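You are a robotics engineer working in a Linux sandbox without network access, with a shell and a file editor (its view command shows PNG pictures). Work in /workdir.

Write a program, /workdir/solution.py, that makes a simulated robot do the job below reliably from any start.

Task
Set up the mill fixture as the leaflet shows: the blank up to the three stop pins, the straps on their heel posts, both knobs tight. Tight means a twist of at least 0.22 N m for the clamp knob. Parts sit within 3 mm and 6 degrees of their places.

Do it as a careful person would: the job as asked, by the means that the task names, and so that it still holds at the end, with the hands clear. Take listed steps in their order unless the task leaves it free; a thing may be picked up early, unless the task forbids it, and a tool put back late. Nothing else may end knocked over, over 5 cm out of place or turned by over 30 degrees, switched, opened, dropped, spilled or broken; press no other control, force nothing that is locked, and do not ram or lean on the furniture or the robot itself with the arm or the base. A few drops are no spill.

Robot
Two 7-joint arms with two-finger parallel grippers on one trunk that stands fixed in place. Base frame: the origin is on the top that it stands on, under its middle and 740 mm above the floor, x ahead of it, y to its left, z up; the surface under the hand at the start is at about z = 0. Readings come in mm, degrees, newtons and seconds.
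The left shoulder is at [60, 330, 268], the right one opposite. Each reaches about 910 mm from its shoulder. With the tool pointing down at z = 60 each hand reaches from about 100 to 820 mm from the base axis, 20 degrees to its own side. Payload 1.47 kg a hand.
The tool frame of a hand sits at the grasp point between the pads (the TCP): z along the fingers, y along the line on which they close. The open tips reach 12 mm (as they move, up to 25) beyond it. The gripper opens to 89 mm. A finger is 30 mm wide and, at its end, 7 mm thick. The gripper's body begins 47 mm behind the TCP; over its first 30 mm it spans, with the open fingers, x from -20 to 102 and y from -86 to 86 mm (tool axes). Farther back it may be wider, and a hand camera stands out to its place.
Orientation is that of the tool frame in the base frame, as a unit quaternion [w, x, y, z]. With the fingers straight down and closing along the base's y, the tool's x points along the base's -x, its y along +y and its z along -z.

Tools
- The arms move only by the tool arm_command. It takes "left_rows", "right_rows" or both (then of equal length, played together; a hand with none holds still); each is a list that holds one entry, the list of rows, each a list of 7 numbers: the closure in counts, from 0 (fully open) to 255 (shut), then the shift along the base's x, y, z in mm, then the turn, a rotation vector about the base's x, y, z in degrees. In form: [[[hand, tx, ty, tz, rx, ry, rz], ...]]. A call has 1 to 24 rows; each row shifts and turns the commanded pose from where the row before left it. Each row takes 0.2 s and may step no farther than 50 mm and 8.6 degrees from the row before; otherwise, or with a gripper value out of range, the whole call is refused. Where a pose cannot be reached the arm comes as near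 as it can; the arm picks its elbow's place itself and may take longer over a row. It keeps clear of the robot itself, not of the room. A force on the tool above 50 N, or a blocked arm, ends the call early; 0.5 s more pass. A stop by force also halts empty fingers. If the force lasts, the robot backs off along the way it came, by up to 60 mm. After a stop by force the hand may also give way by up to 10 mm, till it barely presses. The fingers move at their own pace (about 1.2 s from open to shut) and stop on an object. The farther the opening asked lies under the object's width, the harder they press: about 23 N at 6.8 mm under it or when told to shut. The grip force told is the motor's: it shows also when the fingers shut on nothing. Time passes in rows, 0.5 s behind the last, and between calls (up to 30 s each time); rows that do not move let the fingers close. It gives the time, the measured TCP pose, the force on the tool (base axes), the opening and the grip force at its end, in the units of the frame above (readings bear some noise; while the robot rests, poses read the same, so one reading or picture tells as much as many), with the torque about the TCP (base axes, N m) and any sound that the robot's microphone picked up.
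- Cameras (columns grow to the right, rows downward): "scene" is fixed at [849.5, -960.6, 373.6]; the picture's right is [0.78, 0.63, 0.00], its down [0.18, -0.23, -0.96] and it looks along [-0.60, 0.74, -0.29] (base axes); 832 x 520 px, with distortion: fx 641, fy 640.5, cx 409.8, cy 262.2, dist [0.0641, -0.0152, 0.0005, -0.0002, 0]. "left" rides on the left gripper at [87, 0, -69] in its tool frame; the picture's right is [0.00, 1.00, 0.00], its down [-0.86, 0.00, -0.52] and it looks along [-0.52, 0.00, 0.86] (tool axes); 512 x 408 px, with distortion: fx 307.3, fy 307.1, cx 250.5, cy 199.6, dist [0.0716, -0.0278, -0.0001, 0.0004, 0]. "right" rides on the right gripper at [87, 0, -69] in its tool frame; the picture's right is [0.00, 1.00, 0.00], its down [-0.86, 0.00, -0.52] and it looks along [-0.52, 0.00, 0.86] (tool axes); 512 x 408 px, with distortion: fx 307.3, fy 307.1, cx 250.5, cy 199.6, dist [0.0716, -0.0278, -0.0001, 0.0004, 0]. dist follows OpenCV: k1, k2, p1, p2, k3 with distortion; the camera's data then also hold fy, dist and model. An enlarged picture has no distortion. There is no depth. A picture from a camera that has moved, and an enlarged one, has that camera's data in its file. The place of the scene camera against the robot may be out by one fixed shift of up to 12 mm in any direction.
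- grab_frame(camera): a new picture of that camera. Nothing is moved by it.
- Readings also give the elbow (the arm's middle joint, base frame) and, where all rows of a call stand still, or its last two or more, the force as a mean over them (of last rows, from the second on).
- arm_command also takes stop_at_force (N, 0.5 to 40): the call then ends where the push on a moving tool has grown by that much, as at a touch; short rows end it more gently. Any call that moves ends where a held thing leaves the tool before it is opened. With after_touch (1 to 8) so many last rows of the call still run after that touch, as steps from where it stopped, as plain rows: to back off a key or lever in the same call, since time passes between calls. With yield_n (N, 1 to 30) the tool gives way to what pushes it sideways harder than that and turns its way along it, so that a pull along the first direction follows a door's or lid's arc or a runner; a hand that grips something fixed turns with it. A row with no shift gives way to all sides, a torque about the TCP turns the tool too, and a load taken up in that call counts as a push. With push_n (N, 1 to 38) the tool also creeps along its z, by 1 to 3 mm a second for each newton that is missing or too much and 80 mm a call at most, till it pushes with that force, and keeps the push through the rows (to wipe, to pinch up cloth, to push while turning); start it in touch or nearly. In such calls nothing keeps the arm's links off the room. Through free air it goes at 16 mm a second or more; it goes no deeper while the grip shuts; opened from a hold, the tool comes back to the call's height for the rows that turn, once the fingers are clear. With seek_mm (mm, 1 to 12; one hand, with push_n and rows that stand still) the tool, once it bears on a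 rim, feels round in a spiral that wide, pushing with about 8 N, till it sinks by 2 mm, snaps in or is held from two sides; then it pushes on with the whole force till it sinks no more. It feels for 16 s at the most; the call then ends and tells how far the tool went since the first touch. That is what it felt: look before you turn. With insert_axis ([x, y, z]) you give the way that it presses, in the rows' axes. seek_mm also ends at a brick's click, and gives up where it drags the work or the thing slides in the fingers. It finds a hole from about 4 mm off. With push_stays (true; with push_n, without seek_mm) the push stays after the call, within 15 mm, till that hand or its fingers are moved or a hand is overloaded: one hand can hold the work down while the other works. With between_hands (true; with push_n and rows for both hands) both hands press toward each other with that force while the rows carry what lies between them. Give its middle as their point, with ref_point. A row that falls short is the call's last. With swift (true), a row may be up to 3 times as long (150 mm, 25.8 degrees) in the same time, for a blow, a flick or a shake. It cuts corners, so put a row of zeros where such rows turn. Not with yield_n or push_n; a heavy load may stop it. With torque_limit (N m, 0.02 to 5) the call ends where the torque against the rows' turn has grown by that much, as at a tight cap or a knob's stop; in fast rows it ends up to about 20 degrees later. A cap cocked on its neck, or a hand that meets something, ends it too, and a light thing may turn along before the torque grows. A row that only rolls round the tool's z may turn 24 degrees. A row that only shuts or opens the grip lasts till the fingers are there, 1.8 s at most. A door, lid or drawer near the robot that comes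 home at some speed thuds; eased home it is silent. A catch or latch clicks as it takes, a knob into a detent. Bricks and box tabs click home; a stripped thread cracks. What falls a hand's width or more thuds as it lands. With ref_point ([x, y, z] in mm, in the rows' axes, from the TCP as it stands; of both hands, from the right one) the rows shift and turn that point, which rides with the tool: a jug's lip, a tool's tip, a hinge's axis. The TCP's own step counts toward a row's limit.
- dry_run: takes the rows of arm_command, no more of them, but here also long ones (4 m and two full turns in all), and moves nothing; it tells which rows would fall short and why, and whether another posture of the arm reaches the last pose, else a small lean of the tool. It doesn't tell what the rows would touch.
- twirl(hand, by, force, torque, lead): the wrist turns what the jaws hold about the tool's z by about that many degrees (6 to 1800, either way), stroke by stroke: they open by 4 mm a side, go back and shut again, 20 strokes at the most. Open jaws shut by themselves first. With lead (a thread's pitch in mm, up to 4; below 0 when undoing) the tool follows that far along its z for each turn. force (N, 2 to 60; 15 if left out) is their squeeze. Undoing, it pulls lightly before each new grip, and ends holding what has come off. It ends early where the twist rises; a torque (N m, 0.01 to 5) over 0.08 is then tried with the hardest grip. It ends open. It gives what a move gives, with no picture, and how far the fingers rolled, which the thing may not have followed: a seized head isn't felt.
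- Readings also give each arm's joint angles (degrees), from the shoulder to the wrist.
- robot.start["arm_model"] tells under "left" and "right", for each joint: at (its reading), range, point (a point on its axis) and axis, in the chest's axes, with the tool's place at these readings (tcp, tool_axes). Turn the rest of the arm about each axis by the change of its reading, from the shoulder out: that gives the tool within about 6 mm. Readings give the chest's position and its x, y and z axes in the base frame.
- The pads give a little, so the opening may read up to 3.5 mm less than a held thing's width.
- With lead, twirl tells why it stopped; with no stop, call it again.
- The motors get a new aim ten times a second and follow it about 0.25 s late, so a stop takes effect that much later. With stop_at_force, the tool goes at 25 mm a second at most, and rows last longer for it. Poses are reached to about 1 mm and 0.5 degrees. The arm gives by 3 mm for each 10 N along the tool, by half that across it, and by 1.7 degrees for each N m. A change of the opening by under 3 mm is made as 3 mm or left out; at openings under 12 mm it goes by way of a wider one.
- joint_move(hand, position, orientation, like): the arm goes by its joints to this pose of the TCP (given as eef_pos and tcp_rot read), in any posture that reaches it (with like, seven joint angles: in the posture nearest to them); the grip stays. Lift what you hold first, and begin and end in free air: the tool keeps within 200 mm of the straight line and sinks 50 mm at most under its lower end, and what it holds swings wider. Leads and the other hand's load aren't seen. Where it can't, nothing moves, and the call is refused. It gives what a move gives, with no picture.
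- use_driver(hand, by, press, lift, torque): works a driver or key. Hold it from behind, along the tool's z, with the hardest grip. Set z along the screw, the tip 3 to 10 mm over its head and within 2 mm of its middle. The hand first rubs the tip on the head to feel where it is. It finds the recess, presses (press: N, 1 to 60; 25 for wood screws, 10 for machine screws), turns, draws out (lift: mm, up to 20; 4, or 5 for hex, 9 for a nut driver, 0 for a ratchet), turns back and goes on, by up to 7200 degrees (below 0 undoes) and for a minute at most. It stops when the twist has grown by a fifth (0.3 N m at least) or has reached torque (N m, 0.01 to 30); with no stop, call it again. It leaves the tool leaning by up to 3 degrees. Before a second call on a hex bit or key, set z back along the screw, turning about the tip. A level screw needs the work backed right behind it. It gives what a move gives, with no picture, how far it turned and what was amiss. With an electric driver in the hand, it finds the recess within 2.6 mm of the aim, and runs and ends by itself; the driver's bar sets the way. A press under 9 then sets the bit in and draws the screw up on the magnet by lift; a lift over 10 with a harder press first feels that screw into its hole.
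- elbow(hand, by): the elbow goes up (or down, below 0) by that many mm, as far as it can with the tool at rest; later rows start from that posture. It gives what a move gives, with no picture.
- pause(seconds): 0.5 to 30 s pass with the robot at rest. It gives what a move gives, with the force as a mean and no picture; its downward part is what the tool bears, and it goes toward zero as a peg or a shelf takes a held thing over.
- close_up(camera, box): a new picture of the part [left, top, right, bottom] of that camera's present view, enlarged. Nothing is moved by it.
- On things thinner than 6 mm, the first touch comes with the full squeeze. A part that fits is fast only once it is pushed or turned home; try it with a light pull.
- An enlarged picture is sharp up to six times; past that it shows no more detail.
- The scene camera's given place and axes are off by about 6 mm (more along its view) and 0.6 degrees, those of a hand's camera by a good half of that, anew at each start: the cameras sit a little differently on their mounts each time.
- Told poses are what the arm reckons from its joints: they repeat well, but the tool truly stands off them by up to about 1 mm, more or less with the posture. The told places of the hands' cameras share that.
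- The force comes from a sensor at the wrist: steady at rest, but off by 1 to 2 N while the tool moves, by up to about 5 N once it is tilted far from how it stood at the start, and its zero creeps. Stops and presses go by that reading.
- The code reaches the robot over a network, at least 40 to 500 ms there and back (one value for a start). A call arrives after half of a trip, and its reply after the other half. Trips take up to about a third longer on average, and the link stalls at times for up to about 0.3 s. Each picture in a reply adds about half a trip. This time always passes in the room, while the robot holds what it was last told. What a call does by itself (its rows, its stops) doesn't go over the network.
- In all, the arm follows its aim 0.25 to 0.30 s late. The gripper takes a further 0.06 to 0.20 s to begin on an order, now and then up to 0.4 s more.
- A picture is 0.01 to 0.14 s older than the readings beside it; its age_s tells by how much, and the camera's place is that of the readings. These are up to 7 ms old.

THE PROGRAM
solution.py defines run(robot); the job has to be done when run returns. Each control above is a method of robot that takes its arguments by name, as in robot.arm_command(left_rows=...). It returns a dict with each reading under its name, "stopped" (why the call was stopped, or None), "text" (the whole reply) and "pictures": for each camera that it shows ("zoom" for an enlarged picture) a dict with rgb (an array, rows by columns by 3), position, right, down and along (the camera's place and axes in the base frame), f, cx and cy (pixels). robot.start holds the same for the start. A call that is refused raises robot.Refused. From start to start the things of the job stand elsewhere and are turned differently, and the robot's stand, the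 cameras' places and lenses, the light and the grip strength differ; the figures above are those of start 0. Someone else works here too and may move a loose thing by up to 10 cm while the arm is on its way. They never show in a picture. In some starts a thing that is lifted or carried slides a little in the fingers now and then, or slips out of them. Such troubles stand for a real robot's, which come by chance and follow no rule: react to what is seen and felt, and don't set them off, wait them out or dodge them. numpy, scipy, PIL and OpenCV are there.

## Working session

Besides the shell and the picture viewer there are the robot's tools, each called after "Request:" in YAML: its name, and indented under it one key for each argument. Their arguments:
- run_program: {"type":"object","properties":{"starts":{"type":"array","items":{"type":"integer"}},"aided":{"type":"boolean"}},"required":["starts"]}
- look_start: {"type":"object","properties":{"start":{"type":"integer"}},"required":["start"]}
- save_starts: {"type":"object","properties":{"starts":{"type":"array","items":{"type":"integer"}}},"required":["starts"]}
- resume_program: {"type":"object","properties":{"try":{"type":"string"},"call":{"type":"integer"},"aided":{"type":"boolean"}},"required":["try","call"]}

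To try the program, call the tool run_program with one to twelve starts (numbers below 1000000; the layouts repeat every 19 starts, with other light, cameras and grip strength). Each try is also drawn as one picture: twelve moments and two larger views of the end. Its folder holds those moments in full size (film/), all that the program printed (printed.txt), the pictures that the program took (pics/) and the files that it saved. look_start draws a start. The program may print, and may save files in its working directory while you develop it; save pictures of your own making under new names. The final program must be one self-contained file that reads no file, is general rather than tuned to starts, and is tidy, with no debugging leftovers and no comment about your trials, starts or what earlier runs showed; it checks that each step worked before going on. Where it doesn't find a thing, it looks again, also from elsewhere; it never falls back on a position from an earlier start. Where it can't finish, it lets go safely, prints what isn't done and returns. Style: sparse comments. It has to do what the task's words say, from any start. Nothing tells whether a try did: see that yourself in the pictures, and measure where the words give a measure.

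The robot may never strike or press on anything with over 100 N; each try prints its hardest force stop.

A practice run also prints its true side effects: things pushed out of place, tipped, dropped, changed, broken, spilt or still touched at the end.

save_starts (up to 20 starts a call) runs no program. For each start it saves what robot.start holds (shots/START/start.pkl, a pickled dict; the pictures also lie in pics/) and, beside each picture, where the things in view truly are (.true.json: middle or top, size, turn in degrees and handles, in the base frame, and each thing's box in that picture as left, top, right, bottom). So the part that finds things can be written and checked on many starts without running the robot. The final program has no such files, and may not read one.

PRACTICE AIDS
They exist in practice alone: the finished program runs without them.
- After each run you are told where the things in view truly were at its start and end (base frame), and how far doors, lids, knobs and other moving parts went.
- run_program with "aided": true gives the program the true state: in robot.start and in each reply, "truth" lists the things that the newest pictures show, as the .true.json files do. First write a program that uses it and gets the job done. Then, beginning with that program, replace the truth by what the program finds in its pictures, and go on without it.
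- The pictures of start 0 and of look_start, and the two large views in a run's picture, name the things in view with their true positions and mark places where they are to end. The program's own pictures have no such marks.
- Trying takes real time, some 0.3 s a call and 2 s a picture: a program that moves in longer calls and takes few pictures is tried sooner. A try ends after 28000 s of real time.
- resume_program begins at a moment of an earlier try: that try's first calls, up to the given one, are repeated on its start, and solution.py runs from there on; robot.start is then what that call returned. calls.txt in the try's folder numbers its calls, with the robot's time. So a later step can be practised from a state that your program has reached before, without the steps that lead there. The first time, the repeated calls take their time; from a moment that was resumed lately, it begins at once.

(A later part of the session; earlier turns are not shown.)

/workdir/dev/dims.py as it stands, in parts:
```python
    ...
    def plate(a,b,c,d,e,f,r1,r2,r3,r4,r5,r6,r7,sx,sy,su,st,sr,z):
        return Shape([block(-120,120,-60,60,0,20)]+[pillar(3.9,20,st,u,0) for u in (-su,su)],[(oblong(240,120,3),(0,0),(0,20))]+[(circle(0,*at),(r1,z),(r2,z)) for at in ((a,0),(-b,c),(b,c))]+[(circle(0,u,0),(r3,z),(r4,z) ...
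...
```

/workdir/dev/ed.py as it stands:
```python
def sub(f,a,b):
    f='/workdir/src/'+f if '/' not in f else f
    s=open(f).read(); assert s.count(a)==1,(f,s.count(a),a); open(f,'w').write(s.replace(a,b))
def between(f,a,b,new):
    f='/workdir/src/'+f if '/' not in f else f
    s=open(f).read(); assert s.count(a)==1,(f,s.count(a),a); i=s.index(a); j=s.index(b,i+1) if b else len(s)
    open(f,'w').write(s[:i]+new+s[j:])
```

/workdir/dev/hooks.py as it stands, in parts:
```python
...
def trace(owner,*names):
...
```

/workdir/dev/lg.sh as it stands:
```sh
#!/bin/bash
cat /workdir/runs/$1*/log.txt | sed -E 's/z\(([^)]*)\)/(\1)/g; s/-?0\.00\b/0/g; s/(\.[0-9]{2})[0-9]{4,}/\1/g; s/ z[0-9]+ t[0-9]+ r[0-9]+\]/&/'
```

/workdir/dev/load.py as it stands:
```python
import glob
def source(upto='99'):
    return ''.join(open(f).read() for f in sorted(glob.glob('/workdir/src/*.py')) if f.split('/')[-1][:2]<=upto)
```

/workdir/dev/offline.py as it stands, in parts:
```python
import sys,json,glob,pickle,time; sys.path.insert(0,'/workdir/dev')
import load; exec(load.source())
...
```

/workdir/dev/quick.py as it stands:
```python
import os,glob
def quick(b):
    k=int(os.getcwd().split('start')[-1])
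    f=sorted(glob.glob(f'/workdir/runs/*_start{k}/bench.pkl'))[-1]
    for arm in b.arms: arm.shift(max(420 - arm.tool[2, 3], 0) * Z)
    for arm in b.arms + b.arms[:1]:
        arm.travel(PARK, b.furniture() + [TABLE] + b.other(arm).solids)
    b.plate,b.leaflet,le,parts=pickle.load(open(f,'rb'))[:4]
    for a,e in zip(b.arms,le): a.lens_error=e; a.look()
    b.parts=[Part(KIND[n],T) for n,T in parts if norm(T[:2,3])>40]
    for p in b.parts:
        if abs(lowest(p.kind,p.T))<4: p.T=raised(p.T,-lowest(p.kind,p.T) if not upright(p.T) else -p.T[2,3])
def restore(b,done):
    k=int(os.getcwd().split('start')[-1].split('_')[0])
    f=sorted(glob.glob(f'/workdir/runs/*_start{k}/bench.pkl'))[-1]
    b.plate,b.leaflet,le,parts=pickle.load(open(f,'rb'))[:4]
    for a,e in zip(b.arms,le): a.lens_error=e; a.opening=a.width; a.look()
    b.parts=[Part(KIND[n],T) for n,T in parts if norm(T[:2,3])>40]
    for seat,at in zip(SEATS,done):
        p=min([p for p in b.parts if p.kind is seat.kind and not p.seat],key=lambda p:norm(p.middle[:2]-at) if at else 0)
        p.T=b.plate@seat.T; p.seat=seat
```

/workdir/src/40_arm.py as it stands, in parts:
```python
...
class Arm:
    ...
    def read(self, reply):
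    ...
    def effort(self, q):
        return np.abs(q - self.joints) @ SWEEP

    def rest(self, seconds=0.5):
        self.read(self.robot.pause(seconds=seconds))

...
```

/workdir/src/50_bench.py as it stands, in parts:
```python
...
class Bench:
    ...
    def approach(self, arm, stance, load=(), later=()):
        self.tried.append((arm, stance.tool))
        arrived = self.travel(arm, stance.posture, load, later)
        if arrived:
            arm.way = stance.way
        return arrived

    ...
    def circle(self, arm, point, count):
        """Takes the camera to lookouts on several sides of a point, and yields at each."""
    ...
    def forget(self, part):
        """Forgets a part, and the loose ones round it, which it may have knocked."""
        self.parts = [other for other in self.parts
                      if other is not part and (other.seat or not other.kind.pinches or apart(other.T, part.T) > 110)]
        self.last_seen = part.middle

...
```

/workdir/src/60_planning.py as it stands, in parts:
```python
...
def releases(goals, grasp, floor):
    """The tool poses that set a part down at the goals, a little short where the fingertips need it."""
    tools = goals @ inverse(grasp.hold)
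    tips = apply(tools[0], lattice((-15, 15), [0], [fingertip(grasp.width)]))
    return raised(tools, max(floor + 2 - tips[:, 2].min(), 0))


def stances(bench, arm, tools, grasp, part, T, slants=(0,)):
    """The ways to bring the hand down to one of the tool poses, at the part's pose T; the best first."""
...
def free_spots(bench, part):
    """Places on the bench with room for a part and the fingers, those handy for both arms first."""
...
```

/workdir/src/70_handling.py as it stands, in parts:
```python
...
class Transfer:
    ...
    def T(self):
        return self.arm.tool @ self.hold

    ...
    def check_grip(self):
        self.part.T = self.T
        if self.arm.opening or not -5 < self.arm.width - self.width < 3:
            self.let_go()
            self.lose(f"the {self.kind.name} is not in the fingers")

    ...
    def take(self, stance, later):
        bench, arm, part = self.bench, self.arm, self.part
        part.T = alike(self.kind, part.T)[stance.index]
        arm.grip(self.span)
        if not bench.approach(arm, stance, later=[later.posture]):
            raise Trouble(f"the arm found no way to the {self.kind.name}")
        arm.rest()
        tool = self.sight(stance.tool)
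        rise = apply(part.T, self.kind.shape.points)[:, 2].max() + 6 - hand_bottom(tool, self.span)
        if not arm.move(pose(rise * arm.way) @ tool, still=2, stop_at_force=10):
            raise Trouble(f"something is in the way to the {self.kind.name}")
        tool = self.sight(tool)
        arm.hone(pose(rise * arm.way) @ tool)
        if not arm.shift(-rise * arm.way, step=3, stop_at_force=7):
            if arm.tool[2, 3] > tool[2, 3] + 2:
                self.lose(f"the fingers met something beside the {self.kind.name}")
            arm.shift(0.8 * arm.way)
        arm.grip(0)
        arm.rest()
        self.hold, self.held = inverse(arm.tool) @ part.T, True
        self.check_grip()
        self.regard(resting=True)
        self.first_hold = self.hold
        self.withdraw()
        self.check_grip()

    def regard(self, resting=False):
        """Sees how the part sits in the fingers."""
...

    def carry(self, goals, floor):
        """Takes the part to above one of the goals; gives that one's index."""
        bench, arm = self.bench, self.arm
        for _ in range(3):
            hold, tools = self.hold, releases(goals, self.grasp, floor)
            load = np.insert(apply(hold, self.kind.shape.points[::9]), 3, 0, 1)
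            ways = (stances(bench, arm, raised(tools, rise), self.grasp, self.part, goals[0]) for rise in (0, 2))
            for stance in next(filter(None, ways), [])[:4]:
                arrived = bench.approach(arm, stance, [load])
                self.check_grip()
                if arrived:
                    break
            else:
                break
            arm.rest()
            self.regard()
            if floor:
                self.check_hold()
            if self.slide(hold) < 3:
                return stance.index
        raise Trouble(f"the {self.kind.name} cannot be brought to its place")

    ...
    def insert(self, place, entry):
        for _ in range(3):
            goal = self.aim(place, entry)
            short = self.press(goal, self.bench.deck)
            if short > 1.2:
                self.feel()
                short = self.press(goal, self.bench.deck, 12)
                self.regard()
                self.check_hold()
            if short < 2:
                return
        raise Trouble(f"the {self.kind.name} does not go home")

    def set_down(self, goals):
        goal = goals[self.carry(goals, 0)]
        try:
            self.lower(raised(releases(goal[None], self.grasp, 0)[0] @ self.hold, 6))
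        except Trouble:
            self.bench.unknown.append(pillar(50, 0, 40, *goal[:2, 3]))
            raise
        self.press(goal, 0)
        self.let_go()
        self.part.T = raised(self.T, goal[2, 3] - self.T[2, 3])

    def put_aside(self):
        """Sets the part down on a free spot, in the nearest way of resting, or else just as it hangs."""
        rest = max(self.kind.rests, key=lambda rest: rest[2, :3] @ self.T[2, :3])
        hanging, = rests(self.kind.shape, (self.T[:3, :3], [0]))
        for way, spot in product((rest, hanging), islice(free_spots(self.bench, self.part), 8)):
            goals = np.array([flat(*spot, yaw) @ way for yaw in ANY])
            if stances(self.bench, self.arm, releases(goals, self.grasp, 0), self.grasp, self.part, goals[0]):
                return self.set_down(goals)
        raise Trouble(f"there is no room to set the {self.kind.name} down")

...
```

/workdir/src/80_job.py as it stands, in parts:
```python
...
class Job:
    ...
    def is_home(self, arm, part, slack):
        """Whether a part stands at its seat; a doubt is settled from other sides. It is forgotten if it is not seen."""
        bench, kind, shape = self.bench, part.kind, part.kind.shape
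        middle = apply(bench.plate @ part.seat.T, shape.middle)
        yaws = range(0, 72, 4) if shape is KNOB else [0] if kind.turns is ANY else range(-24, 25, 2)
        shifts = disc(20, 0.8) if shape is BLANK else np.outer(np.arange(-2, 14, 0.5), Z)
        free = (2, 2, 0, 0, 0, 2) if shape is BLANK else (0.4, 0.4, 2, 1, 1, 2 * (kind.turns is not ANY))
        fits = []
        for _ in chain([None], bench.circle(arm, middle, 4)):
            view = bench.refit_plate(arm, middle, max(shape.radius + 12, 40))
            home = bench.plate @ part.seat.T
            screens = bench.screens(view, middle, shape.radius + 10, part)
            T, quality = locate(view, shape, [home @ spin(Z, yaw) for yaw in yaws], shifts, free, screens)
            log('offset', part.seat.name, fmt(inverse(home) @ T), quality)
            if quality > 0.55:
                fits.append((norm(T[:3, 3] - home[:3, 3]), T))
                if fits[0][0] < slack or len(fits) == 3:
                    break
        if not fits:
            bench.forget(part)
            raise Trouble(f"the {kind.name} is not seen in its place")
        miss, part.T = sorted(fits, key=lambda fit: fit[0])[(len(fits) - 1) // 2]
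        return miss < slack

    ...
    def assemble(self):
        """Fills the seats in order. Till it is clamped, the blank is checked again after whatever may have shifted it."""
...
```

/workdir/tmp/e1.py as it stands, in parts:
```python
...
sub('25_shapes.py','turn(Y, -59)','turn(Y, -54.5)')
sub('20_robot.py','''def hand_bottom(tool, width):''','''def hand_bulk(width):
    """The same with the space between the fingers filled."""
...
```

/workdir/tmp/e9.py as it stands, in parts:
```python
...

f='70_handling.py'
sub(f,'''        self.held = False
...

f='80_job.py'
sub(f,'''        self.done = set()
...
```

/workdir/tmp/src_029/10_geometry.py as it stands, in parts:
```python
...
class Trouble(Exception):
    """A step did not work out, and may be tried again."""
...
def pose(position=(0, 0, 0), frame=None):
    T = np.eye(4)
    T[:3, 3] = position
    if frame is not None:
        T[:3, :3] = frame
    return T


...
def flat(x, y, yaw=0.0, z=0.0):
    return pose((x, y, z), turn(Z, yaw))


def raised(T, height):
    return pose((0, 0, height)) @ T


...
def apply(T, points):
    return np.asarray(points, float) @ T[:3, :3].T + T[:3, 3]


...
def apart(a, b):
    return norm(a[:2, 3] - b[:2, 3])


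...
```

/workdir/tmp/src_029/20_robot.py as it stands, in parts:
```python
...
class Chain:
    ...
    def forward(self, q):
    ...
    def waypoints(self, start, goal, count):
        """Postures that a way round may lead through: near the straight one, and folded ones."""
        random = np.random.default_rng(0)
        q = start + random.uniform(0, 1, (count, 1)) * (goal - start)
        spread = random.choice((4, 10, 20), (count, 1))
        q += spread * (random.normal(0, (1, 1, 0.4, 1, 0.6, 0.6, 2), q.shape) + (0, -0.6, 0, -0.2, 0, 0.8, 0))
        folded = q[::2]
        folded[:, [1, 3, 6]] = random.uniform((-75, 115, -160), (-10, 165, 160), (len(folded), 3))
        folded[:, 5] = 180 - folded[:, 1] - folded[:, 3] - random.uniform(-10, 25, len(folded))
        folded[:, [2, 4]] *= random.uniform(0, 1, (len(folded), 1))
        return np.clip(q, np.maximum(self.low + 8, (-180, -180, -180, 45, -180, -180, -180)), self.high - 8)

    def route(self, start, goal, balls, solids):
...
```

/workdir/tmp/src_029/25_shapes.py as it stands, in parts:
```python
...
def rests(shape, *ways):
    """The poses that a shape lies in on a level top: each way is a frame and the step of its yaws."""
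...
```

```bash
cd /workdir; cp -r src tmp/src_030; cat > tmp/e10.py <<'EOF'
import sys; sys.path.insert(0,'/workdir/dev')
from ed import *
sub('20_robot.py','''        return np.clip(q, np.maximum(self.low + 8, (-180, -180, -180, 45, -180, -180, -180)), self.high - 8)
''','''        q = np.clip(q, np.maximum(self.low + 8, (-180, -180, -180, 45, -180, -180, -180)), self.high - 8)
        return q[self.forward(q)[0][:, 2, 2] < -0.4]
''')
sub('20_robot.py','''"""Postures that a way round may lead through: near the straight one, and folded ones."""''',
 '''"""Postures that a way round may lead through, fingers downward: near the straight one, and folded ones."""''')
between('70_handling.py','    def carry(self','            arm.rest()\n            self.regard()','''    def ways(self, goals, floor):
        """The stances for setting the part down at one of the goals, those near the arm's present posture first."""
        tools = releases(goals, self.grasp, floor)
        found = (stances(self.bench, self.arm, raised(tools, rise), self.grasp, self.part, goals[0]) for rise in (0, 2))
        return sorted((stance._replace(cost=stance.cost + self.arm.effort(stance.posture) / 12)
                       for stance in next(filter(None, found), [])), key=lambda stance: stance.cost)

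    def carry(self, goals, floor):
        """Takes the part to above one of the goals; gives that one's index."""
        bench, arm = self.bench, self.arm
        for _ in range(3):
            hold = self.hold
            load = np.insert(apply(hold, self.kind.shape.points[::9]), 3, 0, 1)
            for stance in self.ways(goals, floor)[:4]:
                arrived = bench.approach(arm, stance, [load])
                self.check_grip()
                if arrived:
                    break
            else:
                break
''')
sub('70_handling.py','            if short > 1.2:\n','            if entry and short > 1.2:\n')
sub('70_handling.py','            if short < 2:\n','            if short < (2 if entry else 3):\n')
sub('70_handling.py','''        self.part.T = raised(self.T, goal[2, 3] - self.T[2, 3])
''','''        self.part.T = raised(self.T, goal[2, 3] - self.T[2, 3])
        if self.nearest_rest()[2, :3] @ self.T[2, :3] < 0.98:
            self.bench.forget(self.part)

    def nearest_rest(self):
        return max(self.kind.rests, key=lambda rest: rest[2, :3] @ self.T[2, :3])
''')
between('70_handling.py','        rest = max(self.kind.rests, key','        raise Trouble(f"there is no room','''        for rest in [self.nearest_rest()] + rests(self.kind.shape, (self.T[:3, :3], [0])):
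            options = []
            for rank, spot in enumerate(islice(free_spots(self.bench, self.part), 8)):
                goals = np.array([flat(*spot, yaw) @ rest for yaw in ANY])
                options += [(stance.cost + 6 * rank, goals) for stance in self.ways(goals, 0)[:1]]
            if options:
                return self.set_down(min(options, key=lambda option: option[0])[1])
''')
sub('80_job.py','''        for _ in chain([None], bench.circle(arm, middle, 4)):
''','''        here = [None] if apart(arm.tool, pose(middle)) < 100 else []
        for _ in chain(here, bench.circle(arm, middle, 4)):
''')
EOF
python3 tmp/e10.py; sed -n 1,40p dev/offline.py; dev/lg.sh 029_start106 | sed -n 150,215p | cut -c1-220
```

```text
import sys,json,glob,pickle,time; sys.path.insert(0,'/workdir/dev')
import load; exec(load.source())
np.set_printoptions(precision=1,suppress=True,linewidth=170)
def pic(f):
    p=json.load(open(f[:-4]+'.json')); p['rgb']=cv2.imread(f)[:,:,::-1]; return p
def zooms(d): return sorted(glob.glob(d+'/pics/*_zoom.png'),key=lambda f:int(f.split('/')[-1].split('_')[0]))
def mont(ims,cols,out='/workdir/tmp/m.png',scale=1):
    h=max(i.shape[0] for i in ims); w=max(i.shape[1] for i in ims)
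    M=np.zeros((-(-len(ims)//cols)*h,cols*w,3),np.uint8)
    for k,i in enumerate(ims):
        if i.ndim==2: i=np.dstack([i]*3)
        M[k//cols*h:k//cols*h+i.shape[0],k%cols*w:k%cols*w+i.shape[1]]=np.clip(i,0,255)[:,:,::-1]
    if scale!=1: M=cv2.resize(M,None,fx=scale,fy=scale,interpolation=cv2.INTER_AREA)
    cv2.imwrite(out,M)
def label(im,t,p=(4,16),c=(255,0,255),s=.5):
    cv2.putText(im,str(t),(int(p[0]),int(p[1])),0,s,c,1); return im
def dots(im,uv,c=(0,255,0),r=1):
    for u in np.reshape(uv,(-1,2)): cv2.circle(im,(int(round(np.clip(u[0],-1e4,1e4))),int(round(np.clip(u[1],-1e4,1e4)))),r,c,-1)
    return im
def truth(i):
    seen={}
    for c in ('scene','left','right'):
        for t in json.load(open(f'/workdir/shots/{i%19}/pics/000_{c}.true.json'))['things']: seen[(t['name'],tuple(t['centre']))]=t
    return list(seen.values())
def overlay(view,shape,T,c=(0,255,0),im=None,n=200,r=0):
    im=np.ascontiguousarray(view.rgb.astype(np.uint8)) if im is None else im
    p,nn=shape.edges(T,view,n)
    return dots(im,view.project(apply(T,p)),c,r)
class R_: pass
def mk(d):
    k=int(d.split('start')[1]); r=R_(); r.start=pickle.load(open(f'/workdir/shots/{k%19}/start.pkl','rb'))
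    b=Bench(r); b.plate,b.leaflet,le,parts=pickle.load(open(d+'/bench.pkl','rb'))
    b.parts=[Part(KIND[n],T) for n,T in parts if norm(T[:2,3])>40]; return k,b
[315 z102 t538 r764] fill heel post 2 -> True
[316 z102 t540 r765] search (strap) -> None
[320 z103 t555 r789]    locate 0.84
[320 z103 t555 r789] refit strap<120.7 -1.5 0.0 y-73.7 (0 0 1.00)> moved 1.1 True
[322 z104 t560 r794]    locate 0.75
[322 z104 t560 r794] refit strap<120.7 -2.1 0.0 y-73.7 (0 0 1.00)> moved 0.5 True
[332 z105 t574 r808] take st17<128.5 -24.5 26.9 y-73.6 (0 0 -1.00)> st9<336.8 144.6 71.7 y45.6 (0 0 -1.00)> -> None
[335 z106 t578 r815]    regard <-24.0 -0.3 26.1 y0.3 (0 0.02 -1.00)> 0.42 <-27.3 0.0 30.7 y-0.5 (-0.01 0 -1.00)> 0.75
[338 z107 t580 r819]    regard <-27.3 0.1 30.7 y-0.6 (-0.01 0.01 -1.00)> 0.72 <-27.3 0.1 30.7 y-0.6 (-0.01 0.01 -1.00)> 0.74
[340 z108 t583 r825]    regard <-27.3 0.1 30.7 y-0.6 (-0.01 0.01 -1.00)> 0.76 <-27.2 0.1 30.6 y-0.7 (-0.01 0.01 -1.00)> 0.75
[341 z109 t583 r826]    plate False <0.1 1.6 -0.3 y0.0 (0 0 1.00)> 0.90
[346 z109 t592 r837]   stopped arm_command stopped in row 8 (left hand): touch
[346 z109 t592 r837] press <321.1 126.3 44.5 y45.6 (0 0 1.00)> 19.49 -> 18.51
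[347 z109 t597 r844]   stopped arm_command stopped in row 4 (left hand): it sank and bears again, or is held from two sides
[347 z109 t597 r844]   text arm_command left_mean force: [-0.65, 0.33, 6.18] | left_gripper_width: 23.9 | right_mean force: [0.42, 0.08, -0.04] | right_gripper_width: 26.8 | the left tool went since the first touch: [0.4
[347 z109 t597 r844] feel -> None
[348 z109 t600 r849] press <321.1 126.3 44.5 y45.6 (0 0 1.00)> 19.49 12 -> 1.11
[350 z110 t602 r853]    plate False <-0.1 0.4 0.4 y0.2 (0 0 1.00)> 0.79
[350 z110 t602 r853] offset strap 1 <-0.2 1.7 10.6 y-1.8 (0.02 0.01 1.00)> 0.17
[355 z111 t608 r858]    plate False <0.4 -1.0 -0.7 y-0.3 (0 0 1.00)> 0.85
[355 z111 t608 r858] offset strap 1 <-0.1 -0.5 1.2 y3.0 (0 -0.03 1.00)> 0.20
[358 z112 t614 r864]    plate False <-0.9 -0.1 0.4 y-0.1 (0 0 1.00)> 0.85
[358 z112 t614 r864] offset strap 1 <-1.0 -0.5 14.0 y-0.3 (-0.02 -0.01 1.00)> 0.33
[364 z113 t624 r871]    plate False <0.4 -0.0 0.1 y0.1 (0 0 1.00)> 0.69
[364 z113 t624 r871] offset strap 1 <0.1 -0.3 -0.1 y-2.9 (0 0.04 1.00)> 0.15
[367 z114 t628 r875]    plate False <0.3 0.4 -0.1 y0.0 (0 0 1.00)> 0.82
[367 z114 t628 r875] offset strap 1 <-0.3 0.2 -3.0 y-1.3 (-0.01 0 1.00)> 0.19
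[367 z114 t628 r875] fill strap 1 TROUBLE the strap is not seen in its place
[367 z114 t628 r875] PRINT strap 1: the strap is not seen in its place
[368 z115 t628 r876]    plate False <0.1 -0.0 0.0 y-0.0 (0 0 1.00)> 0.83
[368 z115 t628 r877] offset blank <-0.5 0.5 0.0 y-0.1 (0 0 1.00)> 0.89
[368 z115 t628 r877] fill blank -> True
[373 z117 t634 r885] identify View strap [314.9 101.4   5. ] 30.52 -> (<345.3 116.9 31.6 y-138.1 (-0.67 0.74 0)>, 0.76)
[373 z117 t634 r885] search (strap) -> None
[379 z118 t653 r906]    locate 0.77
[379 z118 t653 r906] refit strap<50.9 -54.3 0.0 y50.9 (0 0 1.00)> moved 1.7 True
[381 z119 t659 r911]    locate 0.75
[381 z119 t659 r911] refit strap<50.8 -54.3 0.0 y51.4 (0 0 1.00)> moved 0.2 True
[391 z120 t674 r923] take st35<50.7 -53.5 24.9 y-40.1 (-0.38 0.32 -0.87)> st3<319.1 127.9 69.5 y-44.5 (-0.36 0.35 -0.87)> -> None
[394 z121 t677 r928]    regard <14.2 -0.2 20.7 y-89.2 (-0.50 0.01 -0.86)> 0.86 <16.5 0.1 23.7 y-89.5 (-0.73 0 -0.68)> 0.89
[396 z122 t681 r932]    regard <14.1 -0.4 20.7 y-89.5 (-0.50 0.01 -0.86)> 0.87 <15.9 -1.1 24.4 y-89.4 (-0.73 0 -0.68)> 0.90
[397 z123 t681 r933]    plate False <-0.4 0.8 0.6 y0.2 (0 0 1.00)> 0.72
[402 z123 t692 r944]   stopped arm_command stopped in row 24 (left hand): touch
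[402 z123 t692 r944] press <321.5 126.1 45.2 y45.6 (0 0 1.00)> 20.23 -> -0.41
[404 z124 t694 r946]    plate False <0.3 -0.3 -0.3 y0.0 (0 0 1.00)> 0.68
[404 z124 t694 r946] offset strap 1 <1.0 -0.0 -0.2 y-0.5 (0 -0.01 1.00)> 0.45
[404 z124 t694 r946] fill strap 1 -> True
[405 z124 t695 r947] search (strap) -> None
[409 z126 t712 r978] identify View rack [456.1 191.5  11. ] 70.70 -> (<493.4 230.5 0.0 y45.4 (0 0 1.00)>, 0.93)
[410 z127 t712 r982] identify View knob [117.7  94.   11.5] 20.91 -> (<118.4 96.0 0.0 y53.1 (0 0 1.00)>, 0.83)
[411 z128 t712 r985] identify View knob [340.4 -41.5  11.5] 20.91 -> (<347.1 -39.9 0.0 y48.6 (0 0 1.00)>, 0.61)
[412 z129 t712 r991] identify View puck [352.9 383.9  19. ] 20.98 -> (<356.2 390.4 0.0 y0.0 (0 0 1.00)>, 0.91)
[451 z138 t782 r1050] identify View strap [-188.4   44.7    5. ] 30.52 -> (<-154.0 28.9 12.0 y-81.4 (-0.99 -0.15 0)>, 0.34)
[457 z140 t791 r1058] identify View strap [979. 230.   5.] 30.52 -> (<965.7 264.5 12.0 y54.4 (0.81 -0.58 0)>, 0.32)
[473 z145 t819 r1083] identify View strap [978.7 238.5   5. ] 30.52 -> (<950.0 245.1 12.0 y-43.3 (-0.69 -0.73 0)>, 0.33)
[477 z147 t825 r1092] identify View strap [295.5  97.7   5. ] 30.52 -> (<255.9 78.6 44.9 y-134.2 (0 0 1.00)>, 0.50)
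[481 z149 t832 r1100] identify View strap [322.7  77.8   5. ] 30.52 -> (<326.7 131.4 54.9 y45.8 (0 0 1.00)>, 0.61)
[481 z149 t832 r1100] search (rack, knob, strap, puck, blank, post, pin) -> None
[481 z149 t832 r1100] search (strap) -> None
[485 z150 t841 r1106]    locate 0.56
[485 z150 t841 r1106] refit strap<324.7 129.1 54.9 y45.7 (0 0 1.00)> moved 3.0 True
[487 z151 t844 r1108]    locate 0.53
[487 z151 t844 r1108] refit strap<325.6 129.9 54.9 y46.1 (0 0 1.00)> moved 1.1 True
[492 z151 t852 r1114]   stopped arm_command stopped in row 5 (right hand): touch
[492 z151 t852 r1114] take st0<326.7 131.4 81.8 y45.8 (0 0 -1.00)> st6<228.8 31.7 71.8 y-134.3 (0 0 -1.00)> TROUBLE the fingers met something beside the strap
[492 z151 t852 r1114] fill strap 2 TROUBLE the fingers met something beside the strap
```

```bash
cd /workdir; cat > dev/resume.py <<'EOF'
exec(open('/workdir/dev/main.py').read())
trace(None,'plan_drag','drag')
def _work2(self):
    b=self.bench; restore(b,[None]*NDONE); self.done={s.name for s in SEATS[:NDONE]}; b.surveys=1
    b.parts=[p for p in b.parts if p.seat or p.kind is not SEATS[NDONE].kind]
    b.last_seen=b.plate[:3,3]
    self.transfer=type('T',(),{'arm':b.arms[0],'held':False})()
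    self.assemble()
Job.work=_work2
EOF
echo "NDONE=6; exec(open('/workdir/dev/resume.py').read())" > solution.py
```

```text
(no output)
```

Request:
resume_program:
  try: "029_start106"
  call: 367

```text
start 106: the program ran to its end; ended at 3076 s after 1193 calls; force stops 0; side effects: none; picture: runs/031_start106/film.png
truly, at the start (base frame, mm): stop pin middle [490.0, 154.0, 16.0], turned 159.0 degrees; stop pin middle [411.0, 130.0, 16.0], turned -68.0 degrees; stop pin middle [398.0, 345.0, 16.0], turned 45.0 degrees; heel post middle [484.0, 394.0, 23.0], turned 58.0 degrees; heel post middle [366.0, 29.0, 23.0], turned -109.0 degrees; aluminium blank middle [339.0, 295.0, 13.0], turned 33.0 degrees; strap clamp middle [121.0, -2.0, 5.0], turned -74.0 degrees; strap clamp middle [51.0, -55.0, 5.0], turned 50.0 degrees; height puck middle [358.0, 387.0, 19.0], turned -12.0 degrees; clamp knob middle [117.0, 97.0, 12.0], turned 125.0 degrees; clamp knob middle [346.0, -42.0, 12.0], turned -24.0 degrees; fixture leaflet middle [520.0, -80.0, 133.0], turned -131.0 degrees; pin rack middle [494.0, 228.0, 11.0], turned -135.0 degrees
truly, at the end (base frame, mm): stop pin middle [309.0, 75.0, 23.0], turned 90.0 degrees; stop pin middle [278.0, 44.0, 23.0], turned 68.0 degrees; stop pin middle [308.0, 113.0, 23.0], turned -90.0 degrees; heel post middle [210.0, 15.0, 30.0], turned -90.0 degrees; heel post middle [339.0, 144.0, 30.0], turned 54.0 degrees; aluminium blank middle [274.0, 79.0, 33.0], turned -136.0 degrees; strap clamp middle [228.0, 33.0, 50.0], turned -135.0 degrees; strap clamp middle [321.0, 126.0, 50.0], turned 43.0 degrees; height puck middle [219.0, 83.0, 23.0], turned -85.0 degrees; clamp knob middle [230.0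, 35.0, 66.0], turned 60.0 degrees; clamp knob middle [321.0, 124.0, 66.0], turned -9.0 degrees; fixture leaflet middle [520.0, -80.0, 133.0], turned -131.0 degrees; pin rack middle [494.0, 228.0, 11.0], turned -135.0 degrees
strap 1: the strap has slid in the fingers
strap 2: the strap is no longer there
strap 2: the strap is no longer there
strap 2: the strap is not in the fingers
strap 2: the strap is no longer there
strap 2: the strap cannot be brought to its place
the strap cannot be brought to its place
strap 2: the strap is no longer there
strap 2: the strap has slid in the fingers
The fixture is set up.
```

```bash
cd /workdir; cat solution.py | head -3; dev/lg.sh 031_start106 | grep -vE "locate|plate False" | sed -n 1,150p | cut -c1-230
```

```text
NDONE=6; exec(open('/workdir/dev/resume.py').read())
[6 z4 t633 r506] identify View strap [344.2 102.7   4.7] 30.50 -> (<364.4 105.7 20.1 y-133.0 (0 0 1.00)>, 0.35)
[7 z5 t633 r510] identify View strap [258.3  55.5   4.7] 30.50 -> (<267.8 88.9 57.1 y-134.5 (-0.71 0.70 0)>, 0.53)
[12 z7 t644 r518] identify View strap [ 56.6 -44.    4.7] 30.50 -> (<49.2 -56.4 0.0 y50.1 (0 0 1.00)>, 0.69)
[13 z8 t644 r521] identify View strap [236.8  -5.5   4.7] 30.50 -> (<212.3 -20.6 32.1 y-44.5 (-0.70 -0.71 0)>, 0.65)
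[14 z9 t644 r524] identify View strap [170.7  31.5   4.7] 30.50 -> (<186.1 5.2 32.1 y-44.5 (-0.70 -0.71 0)>, 0.65)
[21 z12 t657 r534] identify View strap [317.3 103.4   4.7] 30.50 -> (<347.3 119.6 32.1 y-138.3 (-0.66 0.75 0)>, 0.47)
[22 z13 t657 r538] identify View strap [167.2  19.7   4.7] 30.50 -> (<175.2 14.7 0.0 y-44.4 (0 0 1.00)>, 0)
[23 z14 t657 r542] identify View strap [245.   52.2   4.7] 30.50 -> (<289.6 74.1 57.1 y45.4 (0.71 -0.70 0)>, 0.39)
[54 z22 t711 r589] identify View strap [-187.    45.6    4.7] 30.50 -> (<-179.7 24.9 0.0 y-41.7 (0 0 1.00)>, 0.18)
[68 z27 t739 r613] identify View strap [978.8 237.5   4.7] 30.50 -> (<971.1 264.5 12.0 y-123.7 (-0.83 0.55 0)>, 0.34)
[86 z33 t772 r644] identify View strap [273.8  76.5   4.7] 30.50 -> (<256.5 77.8 45.1 y45.4 (0 0 1.00)>, 0.49)
[90 z35 t779 r652] identify View strap [318.6  78.4   4.7] 30.50 -> (<345.0 109.6 32.1 y-131.1 (-0.75 0.66 0)>, 0.46)
[91 z36 t779 r655] identify View strap [287.4 151.3   4.7] 30.50 -> (<302.9 177.2 32.1 y-134.6 (-0.71 0.70 0)>, 0.33)
[98 z39 t791 r667] identify View strap [328.5 119.2   4.7] 30.50 -> (<321.9 111.1 32.1 y41.7 (0.67 -0.75 0)>, 0.38)
[99 z40 t791 r670] identify View strap [181.   44.6   4.7] 30.50 -> (<183.6 52.2 20.1 y-134.5 (0 0 1.00)>, 0.36)
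[100 z41 t791 r674] identify View strap [262.1  76.4   4.7] 30.50 -> (<278.1 65.5 57.1 y45.5 (0.71 -0.70 0)>, 0.48)
[107 z44 t810 r688] identify View strap [253.4  10.4   4.7] 30.50 -> (<228.5 10.6 32.1 y104.0 (0.97 0.24 0)>, 0.32)
[108 z45 t810 r691] identify View strap [174.   50.8   4.7] 30.50 -> (<182.4 9.2 32.1 y-44.6 (-0.70 -0.71 0)>, 0.56)
[109 z46 t810 r694] identify View strap [256.9  89.3   4.7] 30.50 -> (<255.6 54.0 20.1 y-167.4 (0 0 1.00)>, 0)
[116 z49 t823 r704] identify View strap [373.5 116.1   4.7] 30.50 -> (<364.2 144.6 20.1 y-44.6 (0 0 1.00)>, 0.45)
[140 z56 t865 r738] identify View strap [983.7 232.5   4.7] 30.50 -> (<981.5 246.6 0.0 y-33.1 (0 0 1.00)>, 0.25)
[152 z60 t890 r759] identify View strap [279.6  56.6   4.7] 30.50 -> (<244.2 52.3 57.1 y139.0 (0.66 0.75 0)>, 0.31)
[153 z61 t890 r763] identify View strap [311.9  88.5   4.7] 30.50 -> (<256.9 90.0 45.1 y48.7 (0 0 1.00)>, 0.25)
[159 z62 t907 r771]   posture left [-43.   3.  13. 119.  33.  55. -92.] like [-28.   3.  -1. 119.  33.  56. -93.] from [-64, 5, -3, 117, 34, 52, -86] other [-108, -57, -5, 161, 22, 86, -114]
[160 z62 t909 r772]   posture left [-22.   0.  29. 120.  32.  60. -99.] like [  7.   0.   1. 120.  33.  60. -99.] from [-43, 3, 13, 119, 33, 55, -92] other [-108, -57, -5, 161, 22, 86, -114]
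[163 z64 t910 r777] identify View strap [286.8  99.7   4.7] 30.50 -> (<303.7 127.1 20.1 y36.4 (0 0 1.00)>, 0.15)
[164 z65 t910 r780] identify View strap [336.5 137.2   4.7] 30.50 -> (<332.5 121.7 32.1 y36.4 (0.59 -0.80 0)>, 0.39)
[165 z66 t910 r782] identify View strap [318.3 174.5   4.7] 30.50 -> (<305.4 168.6 20.1 y45.7 (0 0 1.00)>, 0.34)
[184 z70 t950 r809] search (strap) -> None
[190 z71 t964 r822] refit strap<50.7 -54.1 0.0 y50.7 (0 0 1.00)> moved 2.7 True
[192 z72 t971 r827] refit strap<50.4 -54.6 0.0 y50.9 (0 0 1.00)> moved 0.5 True
[202 z73 t986 r838] take st36<47.6 -55.1 25.4 y-39.9 (-0.38 0.32 -0.87)> st6<319.2 128.5 70.5 y-44.5 (-0.36 0.35 -0.87)> -> None
[205 z74 t989 r842]    regard <14.0 -0.1 20.5 y-90.0 (-0.48 0 -0.88)> 0.66 <19.9 -0.5 19.1 y-89.8 (-0.73 0 -0.69)> 0.82
[205 z74 t989 r842] fill strap 1 TROUBLE the strap has slid in the fingers
[205 z74 t989 r842] PRINT strap 1: the strap has slid in the fingers
[209 z75 t996 r851]    regard <20.0 -0.6 19.0 y-89.3 (-0.73 0 -0.69)> 0.82 <21.0 -1.5 17.9 y-89.5 (-0.73 0 -0.68)> 0.86
[211 z75 t1004 r859] press <135.9 -98.8 3.3 y60.7 (-0.27 0.14 0.95)> 0 -> -2.52
[212 z75 t1006 r860] set_down arr(24, 4, 4) -> None
[212 z75 t1006 r860] put_aside -> None
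[217 z76 t1012 r865] offset blank <-0.5 0.6 0.0 y0.0 (0 0 1.00)> 0.87
[217 z76 t1012 r865] fill blank -> True
[221 z78 t1019 r871] identify View strap [ 124.2 -108.3    4.7] 30.50 -> (<130.9 -95.8 0.0 y61.3 (0 0 1.00)>, 0.88)
[222 z79 t1019 r874] identify View strap [279.1  76.1   4.7] 30.50 -> (<254.3 79.7 56.9 y-134.8 (-0.71 0.71 0)>, 0.45)
[226 z81 t1026 r881] identify View strap [170.5  43.    4.7] 30.50 -> (<179.2 -1.2 31.9 y135.5 (0.70 0.71 0)>, 0.60)
[227 z82 t1026 r884] identify View strap [253.3  85.5   4.7] 30.50 -> (<231.9 66.1 31.9 y-87.3 (-1.00 -0.05 0)>, 0.25)
[238 z85 t1051 r903] identify View strap [344.4 150.6   4.7] 30.50 -> (<334.5 127.8 31.9 y33.4 (0.55 -0.84 0)>, 0.34)
[239 z86 t1051 r906] identify View strap [298.3 116.5   4.7] 30.50 -> (<318.2 99.4 31.9 y118.5 (0.88 0.48 0)>, 0.17)
[240 z87 t1051 r909] identify View strap [230.1 -14.1   4.7] 30.50 -> (<233.4 -40.1 19.9 y-134.1 (0 0 1.00)>, 0.28)
[292 z99 t1156 r989] identify View strap [981.3 226.1   4.7] 30.50 -> (<945.3 235.3 12.0 y114.5 (0.91 0.41 0)>, 0.24)
[314 z106 t1193 r1019] identify View strap [254.6  13.2   4.7] 30.50 -> (<247.5 -15.9 19.9 y-134.4 (0 0 1.00)>, 0.37)
[325 z110 t1211 r1034] identify View strap [273.2  75.1   4.7] 30.50 -> (<254.5 76.4 44.9 y-134.6 (0 0 1.00)>, 0.49)
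[329 z112 t1219 r1041] identify View strap [346.3 128.8   4.7] 30.50 -> (<335.9 123.8 31.9 y41.5 (0.66 -0.75 0)>, 0.57)
[330 z113 t1219 r1044] identify View strap [181.9  40.8   4.7] 30.50 -> (<188.9 21.3 19.9 y135.2 (0 0 1.00)>, 0.39)
[331 z114 t1219 r1048] identify View strap [241.3 107.8   4.7] 30.50 -> (<231.1 117.3 12.0 y-134.5 (-0.71 0.70 0)>, 0.37)
[378 z126 t1307 r1109] identify View strap [280.   56.8   4.7] 30.50 -> (<249.5 47.5 56.9 y136.8 (0.68 0.73 0)>, 0.43)
[379 z127 t1307 r1113] identify View strap [312.4  88.8   4.7] 30.50 -> (<257.0 89.8 44.9 y49.0 (0 0 1.00)>, 0.26)
[394 z130 t1338 r1132] search (strap) -> None
[402 z131 t1355 r1148] refit strap<128.9 -95.2 0.0 y61.3 (0 0 1.00)> moved 2.1 True
[404 z132 t1360 r1152] refit strap<129.4 -95.3 0.0 y61.3 (0 0 1.00)> moved 0.5 True
[414 z133 t1374 r1164] take st13<128.4 -100.4 30.0 y61.3 (-0.12 -0.23 -0.97)> st6<316.2 123.3 75.0 y45.6 (-0.18 -0.18 -0.97)> -> None
[418 z134 t1378 r1170]    regard <11.9 -0.6 27.6 y-0.3 (-0.24 0.01 -0.97)> 0.70 <11.9 -0.6 27.6 y-0.3 (-0.24 0.01 -0.97)> 0.70
[420 z135 t1381 r1175]    regard <11.7 -0.9 27.7 y0.3 (-0.24 0.02 -0.97)> 0.71 <11.9 -0.8 27.6 y-0.0 (-0.24 0.01 -0.97)> 0.68
[426 z136 t1390 r1186]   stopped arm_command stopped in row 12 (right hand): touch
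[426 z136 t1390 r1186] press <320.2 126.2 44.1 y45.6 (0 0 1.00)> 19.06 -> 15.73
[427 z136 t1397 r1199]   stopped arm_command stopped in row 4 (right hand): it sank and bears again, or is held from two sides
[427 z136 t1397 r1199]   text arm_command left_mean force: [-0.23, -0.99, 0.4] | left_gripper_width: 81.1 | right_mean force: [0.78, -0.28, 5.42] | right_gripper_width: 23.9 | the right tool went since the first touch: [-1.1, 0.3,
[427 z136 t1397 r1199] feel -> None
[428 z136 t1398 r1202] press <320.2 126.2 44.1 y45.6 (0 0 1.00)> 19.06 12 -> 0.93
[429 z137 t1398 r1203]    regard <11.9 -0.6 27.5 y-0.4 (-0.24 0.01 -0.97)> 0.75 <12.0 -0.6 27.3 y-0.3 (-0.24 0.01 -0.97)> 0.76
[431 z138 t1400 r1206] offset strap 1 <0.3 0.7 0.5 y-0.2 (0.01 0 1.00)> 0.75
[431 z138 t1400 r1206] fill strap 1 -> True
[443 z141 t1418 r1223] identify View strap [394.3 163.6   4.7] 30.50 -> (<349.0 134.8 31.2 y42.4 (0.67 -0.74 0)>, 0.55)
[450 z144 t1431 r1235] identify View strap [380.7 172.9   4.7] 30.50 -> (<345.8 133.4 31.2 y42.6 (0.68 -0.74 0)>, 0.49)
[465 z148 t1458 r1256] identify View strap [395.  152.    4.7] 30.50 -> (<351.2 136.3 31.2 y42.4 (0.67 -0.74 0)>, 0.37)
[477 z151 t1477 r1269] identify View strap [-187.8   41.8    4.7] 30.50 -> (<-181.2 25.1 0.0 y-39.5 (0 0 1.00)>, 0.18)
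[502 z159 t1522 r1302] identify View strap [294.   95.7   4.7] 30.50 -> (<247.5 86.1 56.2 y44.1 (0.70 -0.72 0)>, 0.55)
[506 z161 t1529 r1308] identify View strap [363.9 124.6   4.7] 30.50 -> (<347.9 131.1 31.2 y43.3 (0.69 -0.73 0)>, 0.48)
[507 z162 t1529 r1310] identify View strap [286.5 149.6   4.7] 30.50 -> (<302.7 177.1 31.2 y-134.7 (-0.71 0.70 0)>, 0.33)
[508 z163 t1529 r1313] identify View strap [264.7  43.8   4.7] 30.50 -> (<272.1 107.0 56.2 y48.4 (0.75 -0.66 0)>, 0.34)
[515 z166 t1547 r1323] identify View strap [178.6  40.1   4.7] 30.50 -> (<168.5 70.1 12.0 y45.6 (0.71 -0.70 0)>, 0.37)
[516 z167 t1547 r1325] identify View strap [280.1  94.9   4.7] 30.50 -> (<279.1 67.2 56.2 y44.1 (0.70 -0.72 0)>, 0.48)
[517 z168 t1547 r1329] identify View strap [340.8 123.3   4.7] 30.50 -> (<334.6 106.7 31.2 y42.1 (0.67 -0.74 0)>, 0.38)
[524 z171 t1560 r1338] identify View strap [255.7  12.9   4.7] 30.50 -> (<247.6 -16.1 19.2 y45.4 (0 0 1.00)>, 0.39)
[525 z172 t1560 r1340] identify View strap [174.1  51.    4.7] 30.50 -> (<180.8 11.2 31.2 y-44.6 (-0.70 -0.71 0)>, 0.55)
[526 z173 t1560 r1343] identify View strap [257.   91.4   4.7] 30.50 -> (<234.1 59.7 19.2 y-47.1 (0 0 1.00)>, 0.26)
[531 z175 t1573 r1350] identify View strap [383.5 128.1   4.7] 30.50 -> (<348.2 129.6 31.2 y45.4 (0.71 -0.70 0)>, 0.53)
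[567 z184 t1632 r1390] identify View strap [357.5 156.8   4.7] 30.50 -> (<343.9 129.3 31.2 y42.3 (0.67 -0.74 0)>, 0.65)
[567 z184 t1632 r1390] search (strap) -> None
[567 z184 t1632 r1403] plan_drag Bench strap<343.9 129.3 31.2 y42.3 (0.67 -0.74 0)> -> (right, st15<350.1 122.8 67.4 y45.0 (0 0 -1.00)>, [ 31.8 -31.8   0. ])
[570 z184 t1659 r1419]   stopped arm_command stopped in row 23 (right hand): touch
[574 z184 t1666 r1426] drag Bench strap<343.9 129.3 31.2 y42.3 (0.67 -0.74 0)> -> True
[579 z186 t1672 r1433] identify View strap [359.5 140.7   4.7] 30.50 -> (<374.8 148.5 31.2 y-44.6 (-0.70 -0.71 0)>, 0.66)
[579 z186 t1672 r1433] search (strap) -> None
[586 z187 t1715 r1509] refit strap<378.3 148.1 31.2 y-48.6 (-0.75 -0.66 0)> moved 3.5 True
[588 z188 t1719 r1512] refit strap<378.3 148.1 31.2 y-48.6 (-0.75 -0.66 0)> moved 0.0 False
[588 z188 t1719 r1512] take st2<388.3 128.1 46.5 y-44.6 (0 0 -1.00)> st3<189.2 -152.1 27.4 y135.4 (0 0 -1.00)> TROUBLE the strap is no longer there
[588 z188 t1719 r1512] fill strap 2 TROUBLE the strap is no longer there
[588 z188 t1719 r1512] PRINT strap 2: the strap is no longer there
[594 z189 t1727 r1517] offset blank <0.6 -0.0 0.0 y-1.3 (0 0 1.00)> 0.85
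[594 z189 t1727 r1517] fill blank -> True
[600 z191 t1737 r1527] identify View strap [358.3 138.5   4.7] 30.50 -> (<368.5 141.9 31.7 y135.5 (0.70 0.71 0)>, 0.62)
[600 z191 t1737 r1527] search (strap) -> None
[608 z192 t1779 r1612] refit strap<368.5 141.9 31.7 y135.5 (0.70 0.71 0)> moved 0.0 False
[608 z192 t1779 r1612] take st19<389.1 128.6 47.1 y135.5 (0 0 -1.00)> st3<223.3 -184.7 27.4 y135.5 (0 0 -1.00)> TROUBLE the strap is no longer there
[608 z192 t1779 r1612] fill strap 2 TROUBLE the strap is no longer there
[608 z192 t1779 r1612] PRINT strap 2: the strap is no longer there
[612 z193 t1786 r1616] offset blank <0.4 0.2 -0.0 y-1.5 (0 0 1.00)> 0.85
[612 z193 t1786 r1616] fill blank -> True
[616 z195 t1789 r1622] identify View strap [359.6 138.7   4.7] 30.50 -> (<352.9 122.0 31.1 y-137.9 (-0.67 0.74 0)>, 0.59)
[617 z196 t1789 r1625] identify View strap [246.   57.4   4.7] 30.50 -> (<299.1 70.2 56.1 y-135.6 (-0.70 0.72 0)>, 0.45)
[621 z198 t1798 r1632] identify View strap [274.9  56.    4.7] 30.50 -> (<248.0 81.1 44.1 y83.5 (0 0 1.00)>, 0.19)
[627 z200 t1808 r1640] identify View strap [360.8 140.5   4.7] 30.50 -> (<375.5 149.1 31.1 y-44.6 (-0.70 -0.71 0)>, 0.66)
[627 z200 t1808 r1640] search (strap) -> None
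[633 z201 t1851 r1729] refit strap<377.7 148.1 31.1 y-48.2 (-0.75 -0.67 0)> moved 2.4 True
[635 z202 t1855 r1732] refit strap<378.3 156.2 31.1 y-44.4 (-0.70 -0.71 0)> moved 8.1 True
[643 z202 t1868 r1740] take st9<390.0 127.8 49.4 y-44.6 (0.18 -0.18 -0.97)> st18<187.7 -150.5 30.3 y135.4 (-0.18 0.18 -0.97)> TROUBLE the strap is not in the fingers
[643 z202 t1868 r1740] fill strap 2 TROUBLE the strap is not in the fingers
[643 z202 t1868 r1740] PRINT strap 2: the strap is not in the fingers
[649 z203 t1878 r1747] offset blank <0.4 0.1 0.0 y-1.5 (0 0 1.00)> 0.86
[649 z203 t1878 r1747] fill blank -> True
[653 z205 t1882 r1754] identify View strap [361.2 122.6   4.7] 30.50 -> (<349.5 130.8 30.9 y45.9 (0.72 -0.70 0)>, 0.38)
[654 z206 t1882 r1758] identify View strap [264.   44.1   4.7] 30.50 -> (<272.1 106.5 55.9 y47.3 (0.74 -0.68 0)>, 0.36)
[658 z208 t1890 r1767] identify View strap [360.6 139.2   4.7] 30.50 -> (<351.7 121.6 30.9 y-138.0 (-0.67 0.74 0)>, 0.56)
[659 z209 t1890 r1771] identify View strap [178.   37.9   4.7] 30.50 -> (<217.6 28.3 30.9 y-144.6 (-0.58 0.82 0)>, 0.10)
[660 z210 t1890 r1775] identify View strap [305.3 177.4   4.7] 30.50 -> (<334.7 170.2 18.9 y-44.9 (0 0 1.00)>, 0.59)
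[661 z211 t1890 r1779] identify View strap [241.2 107.3   4.7] 30.50 -> (<225.4 111.2 12.0 y-134.5 (-0.71 0.70 0)>, 0.39)
[666 z213 t1905 r1788] identify View strap [382.8 126.7   4.7] 30.50 -> (<363.8 162.6 30.9 y-44.5 (-0.70 -0.71 0)>, 0.43)
[670 z215 t1911 r1795] identify View strap [357.9 158.    4.7] 30.50 -> (<344.1 129.0 30.9 y-138.0 (-0.67 0.74 0)>, 0.61)
[670 z215 t1911 r1795] search (strap) -> None
[670 z215 t1911 r1807] plan_drag Bench strap<344.1 129.0 30.9 y-138.0 (-0.67 0.74 0)> -> None
[670 z215 t1911 r1807] drag Bench strap<344.1 129.0 30.9 y-138.0 (-0.67 0.74 0)> -> False
[674 z217 t1929 r1822] identify View rack [456.5 189.4  11. ] 70.70 -> (<494.3 230.8 0.0 y45.4 (0 0 1.00)>, 0.85)
[675 z218 t1929 r1825] identify View knob [116.9  92.1  11.5] 20.91 -> (<119.6 96.2 -0.0 y53.1 (0 0 1.00)>, 0.79)
[676 z219 t1929 r1830] identify View puck [352.8 384.1  19. ] 20.98 -> (<357.2 389.6 0.0 y0.0 (0 0 1.00)>, 0.90)
[680 z221 t1939 r1836] identify View knob [345.2 -39.3  11.5] 20.91 -> (<343.7 -40.4 0.0 y48.9 (0 0 1.00)>, 0.81)
[692 z225 t1958 r1857] identify View strap [394.2 153.7   4.7] 30.50 -> (<364.2 134.5 30.9 y-135.0 (-0.71 0.71 0)>, 0.37)
[704 z228 t1978 r1876] identify View strap [979.4 238.    4.7] 30.50 -> (<970.3 263.1 12.0 y-124.7 (-0.82 0.57 0)>, 0.33)
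[728 z234 t2018 r1916] identify View strap [394.4 161.8   4.7] 30.50 -> (<349.5 135.6 30.9 y42.3 (0.67 -0.74 0)>, 0.61)
[728 z234 t2018 r1916] search (rack, knob, strap, puck, blank, post, pin) -> None
[728 z234 t2018 r1916] search (strap) -> None
[728 z234 t2018 r1929] plan_drag Bench strap<349.5 135.6 30.9 y42.3 (0.67 -0.74 0)> -> (left, st44<355.7 129.1 67.1 y45.0 (0 0 -1.00)>, [ 39.  -22.5   0. ])
[731 z234 t2047 r1948]   stopped arm_command stopped in row 23 (left hand): touch
[735 z234 t2055 r1955] drag Bench strap<349.5 135.6 30.9 y42.3 (0.67 -0.74 0)> -> True
[740 z236 t2060 r1963] identify View strap [359.7 139.1   4.7] 30.50 -> (<375.8 149.0 30.9 y-44.5 (-0.70 -0.71 0)>, 0.64)
[740 z236 t2060 r1963] search (strap) -> None
[748 z237 t2104 r2056] refit strap<375.8 149.0 30.9 y-44.5 (-0.70 -0.71 0)> moved 0.0 False
[748 z237 t2104 r2056] take st22<390.4 127.7 49.2 y135.5 (0.18 -0.18 -0.97)> st19<186.9 -151.0 30.3 y-44.5 (-0.18 0.18 -0.97)> TROUBLE the strap is no longer there
[748 z237 t2104 r2056] fill strap 2 TROUBLE the strap is no longer there
[748 z237 t2104 r2056] PRINT strap 2: the strap is no longer there
[752 z238 t2111 r2061] offset blank <0.3 -0.0 0.0 y-1.3 (0 0 1.00)> 0.86
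```

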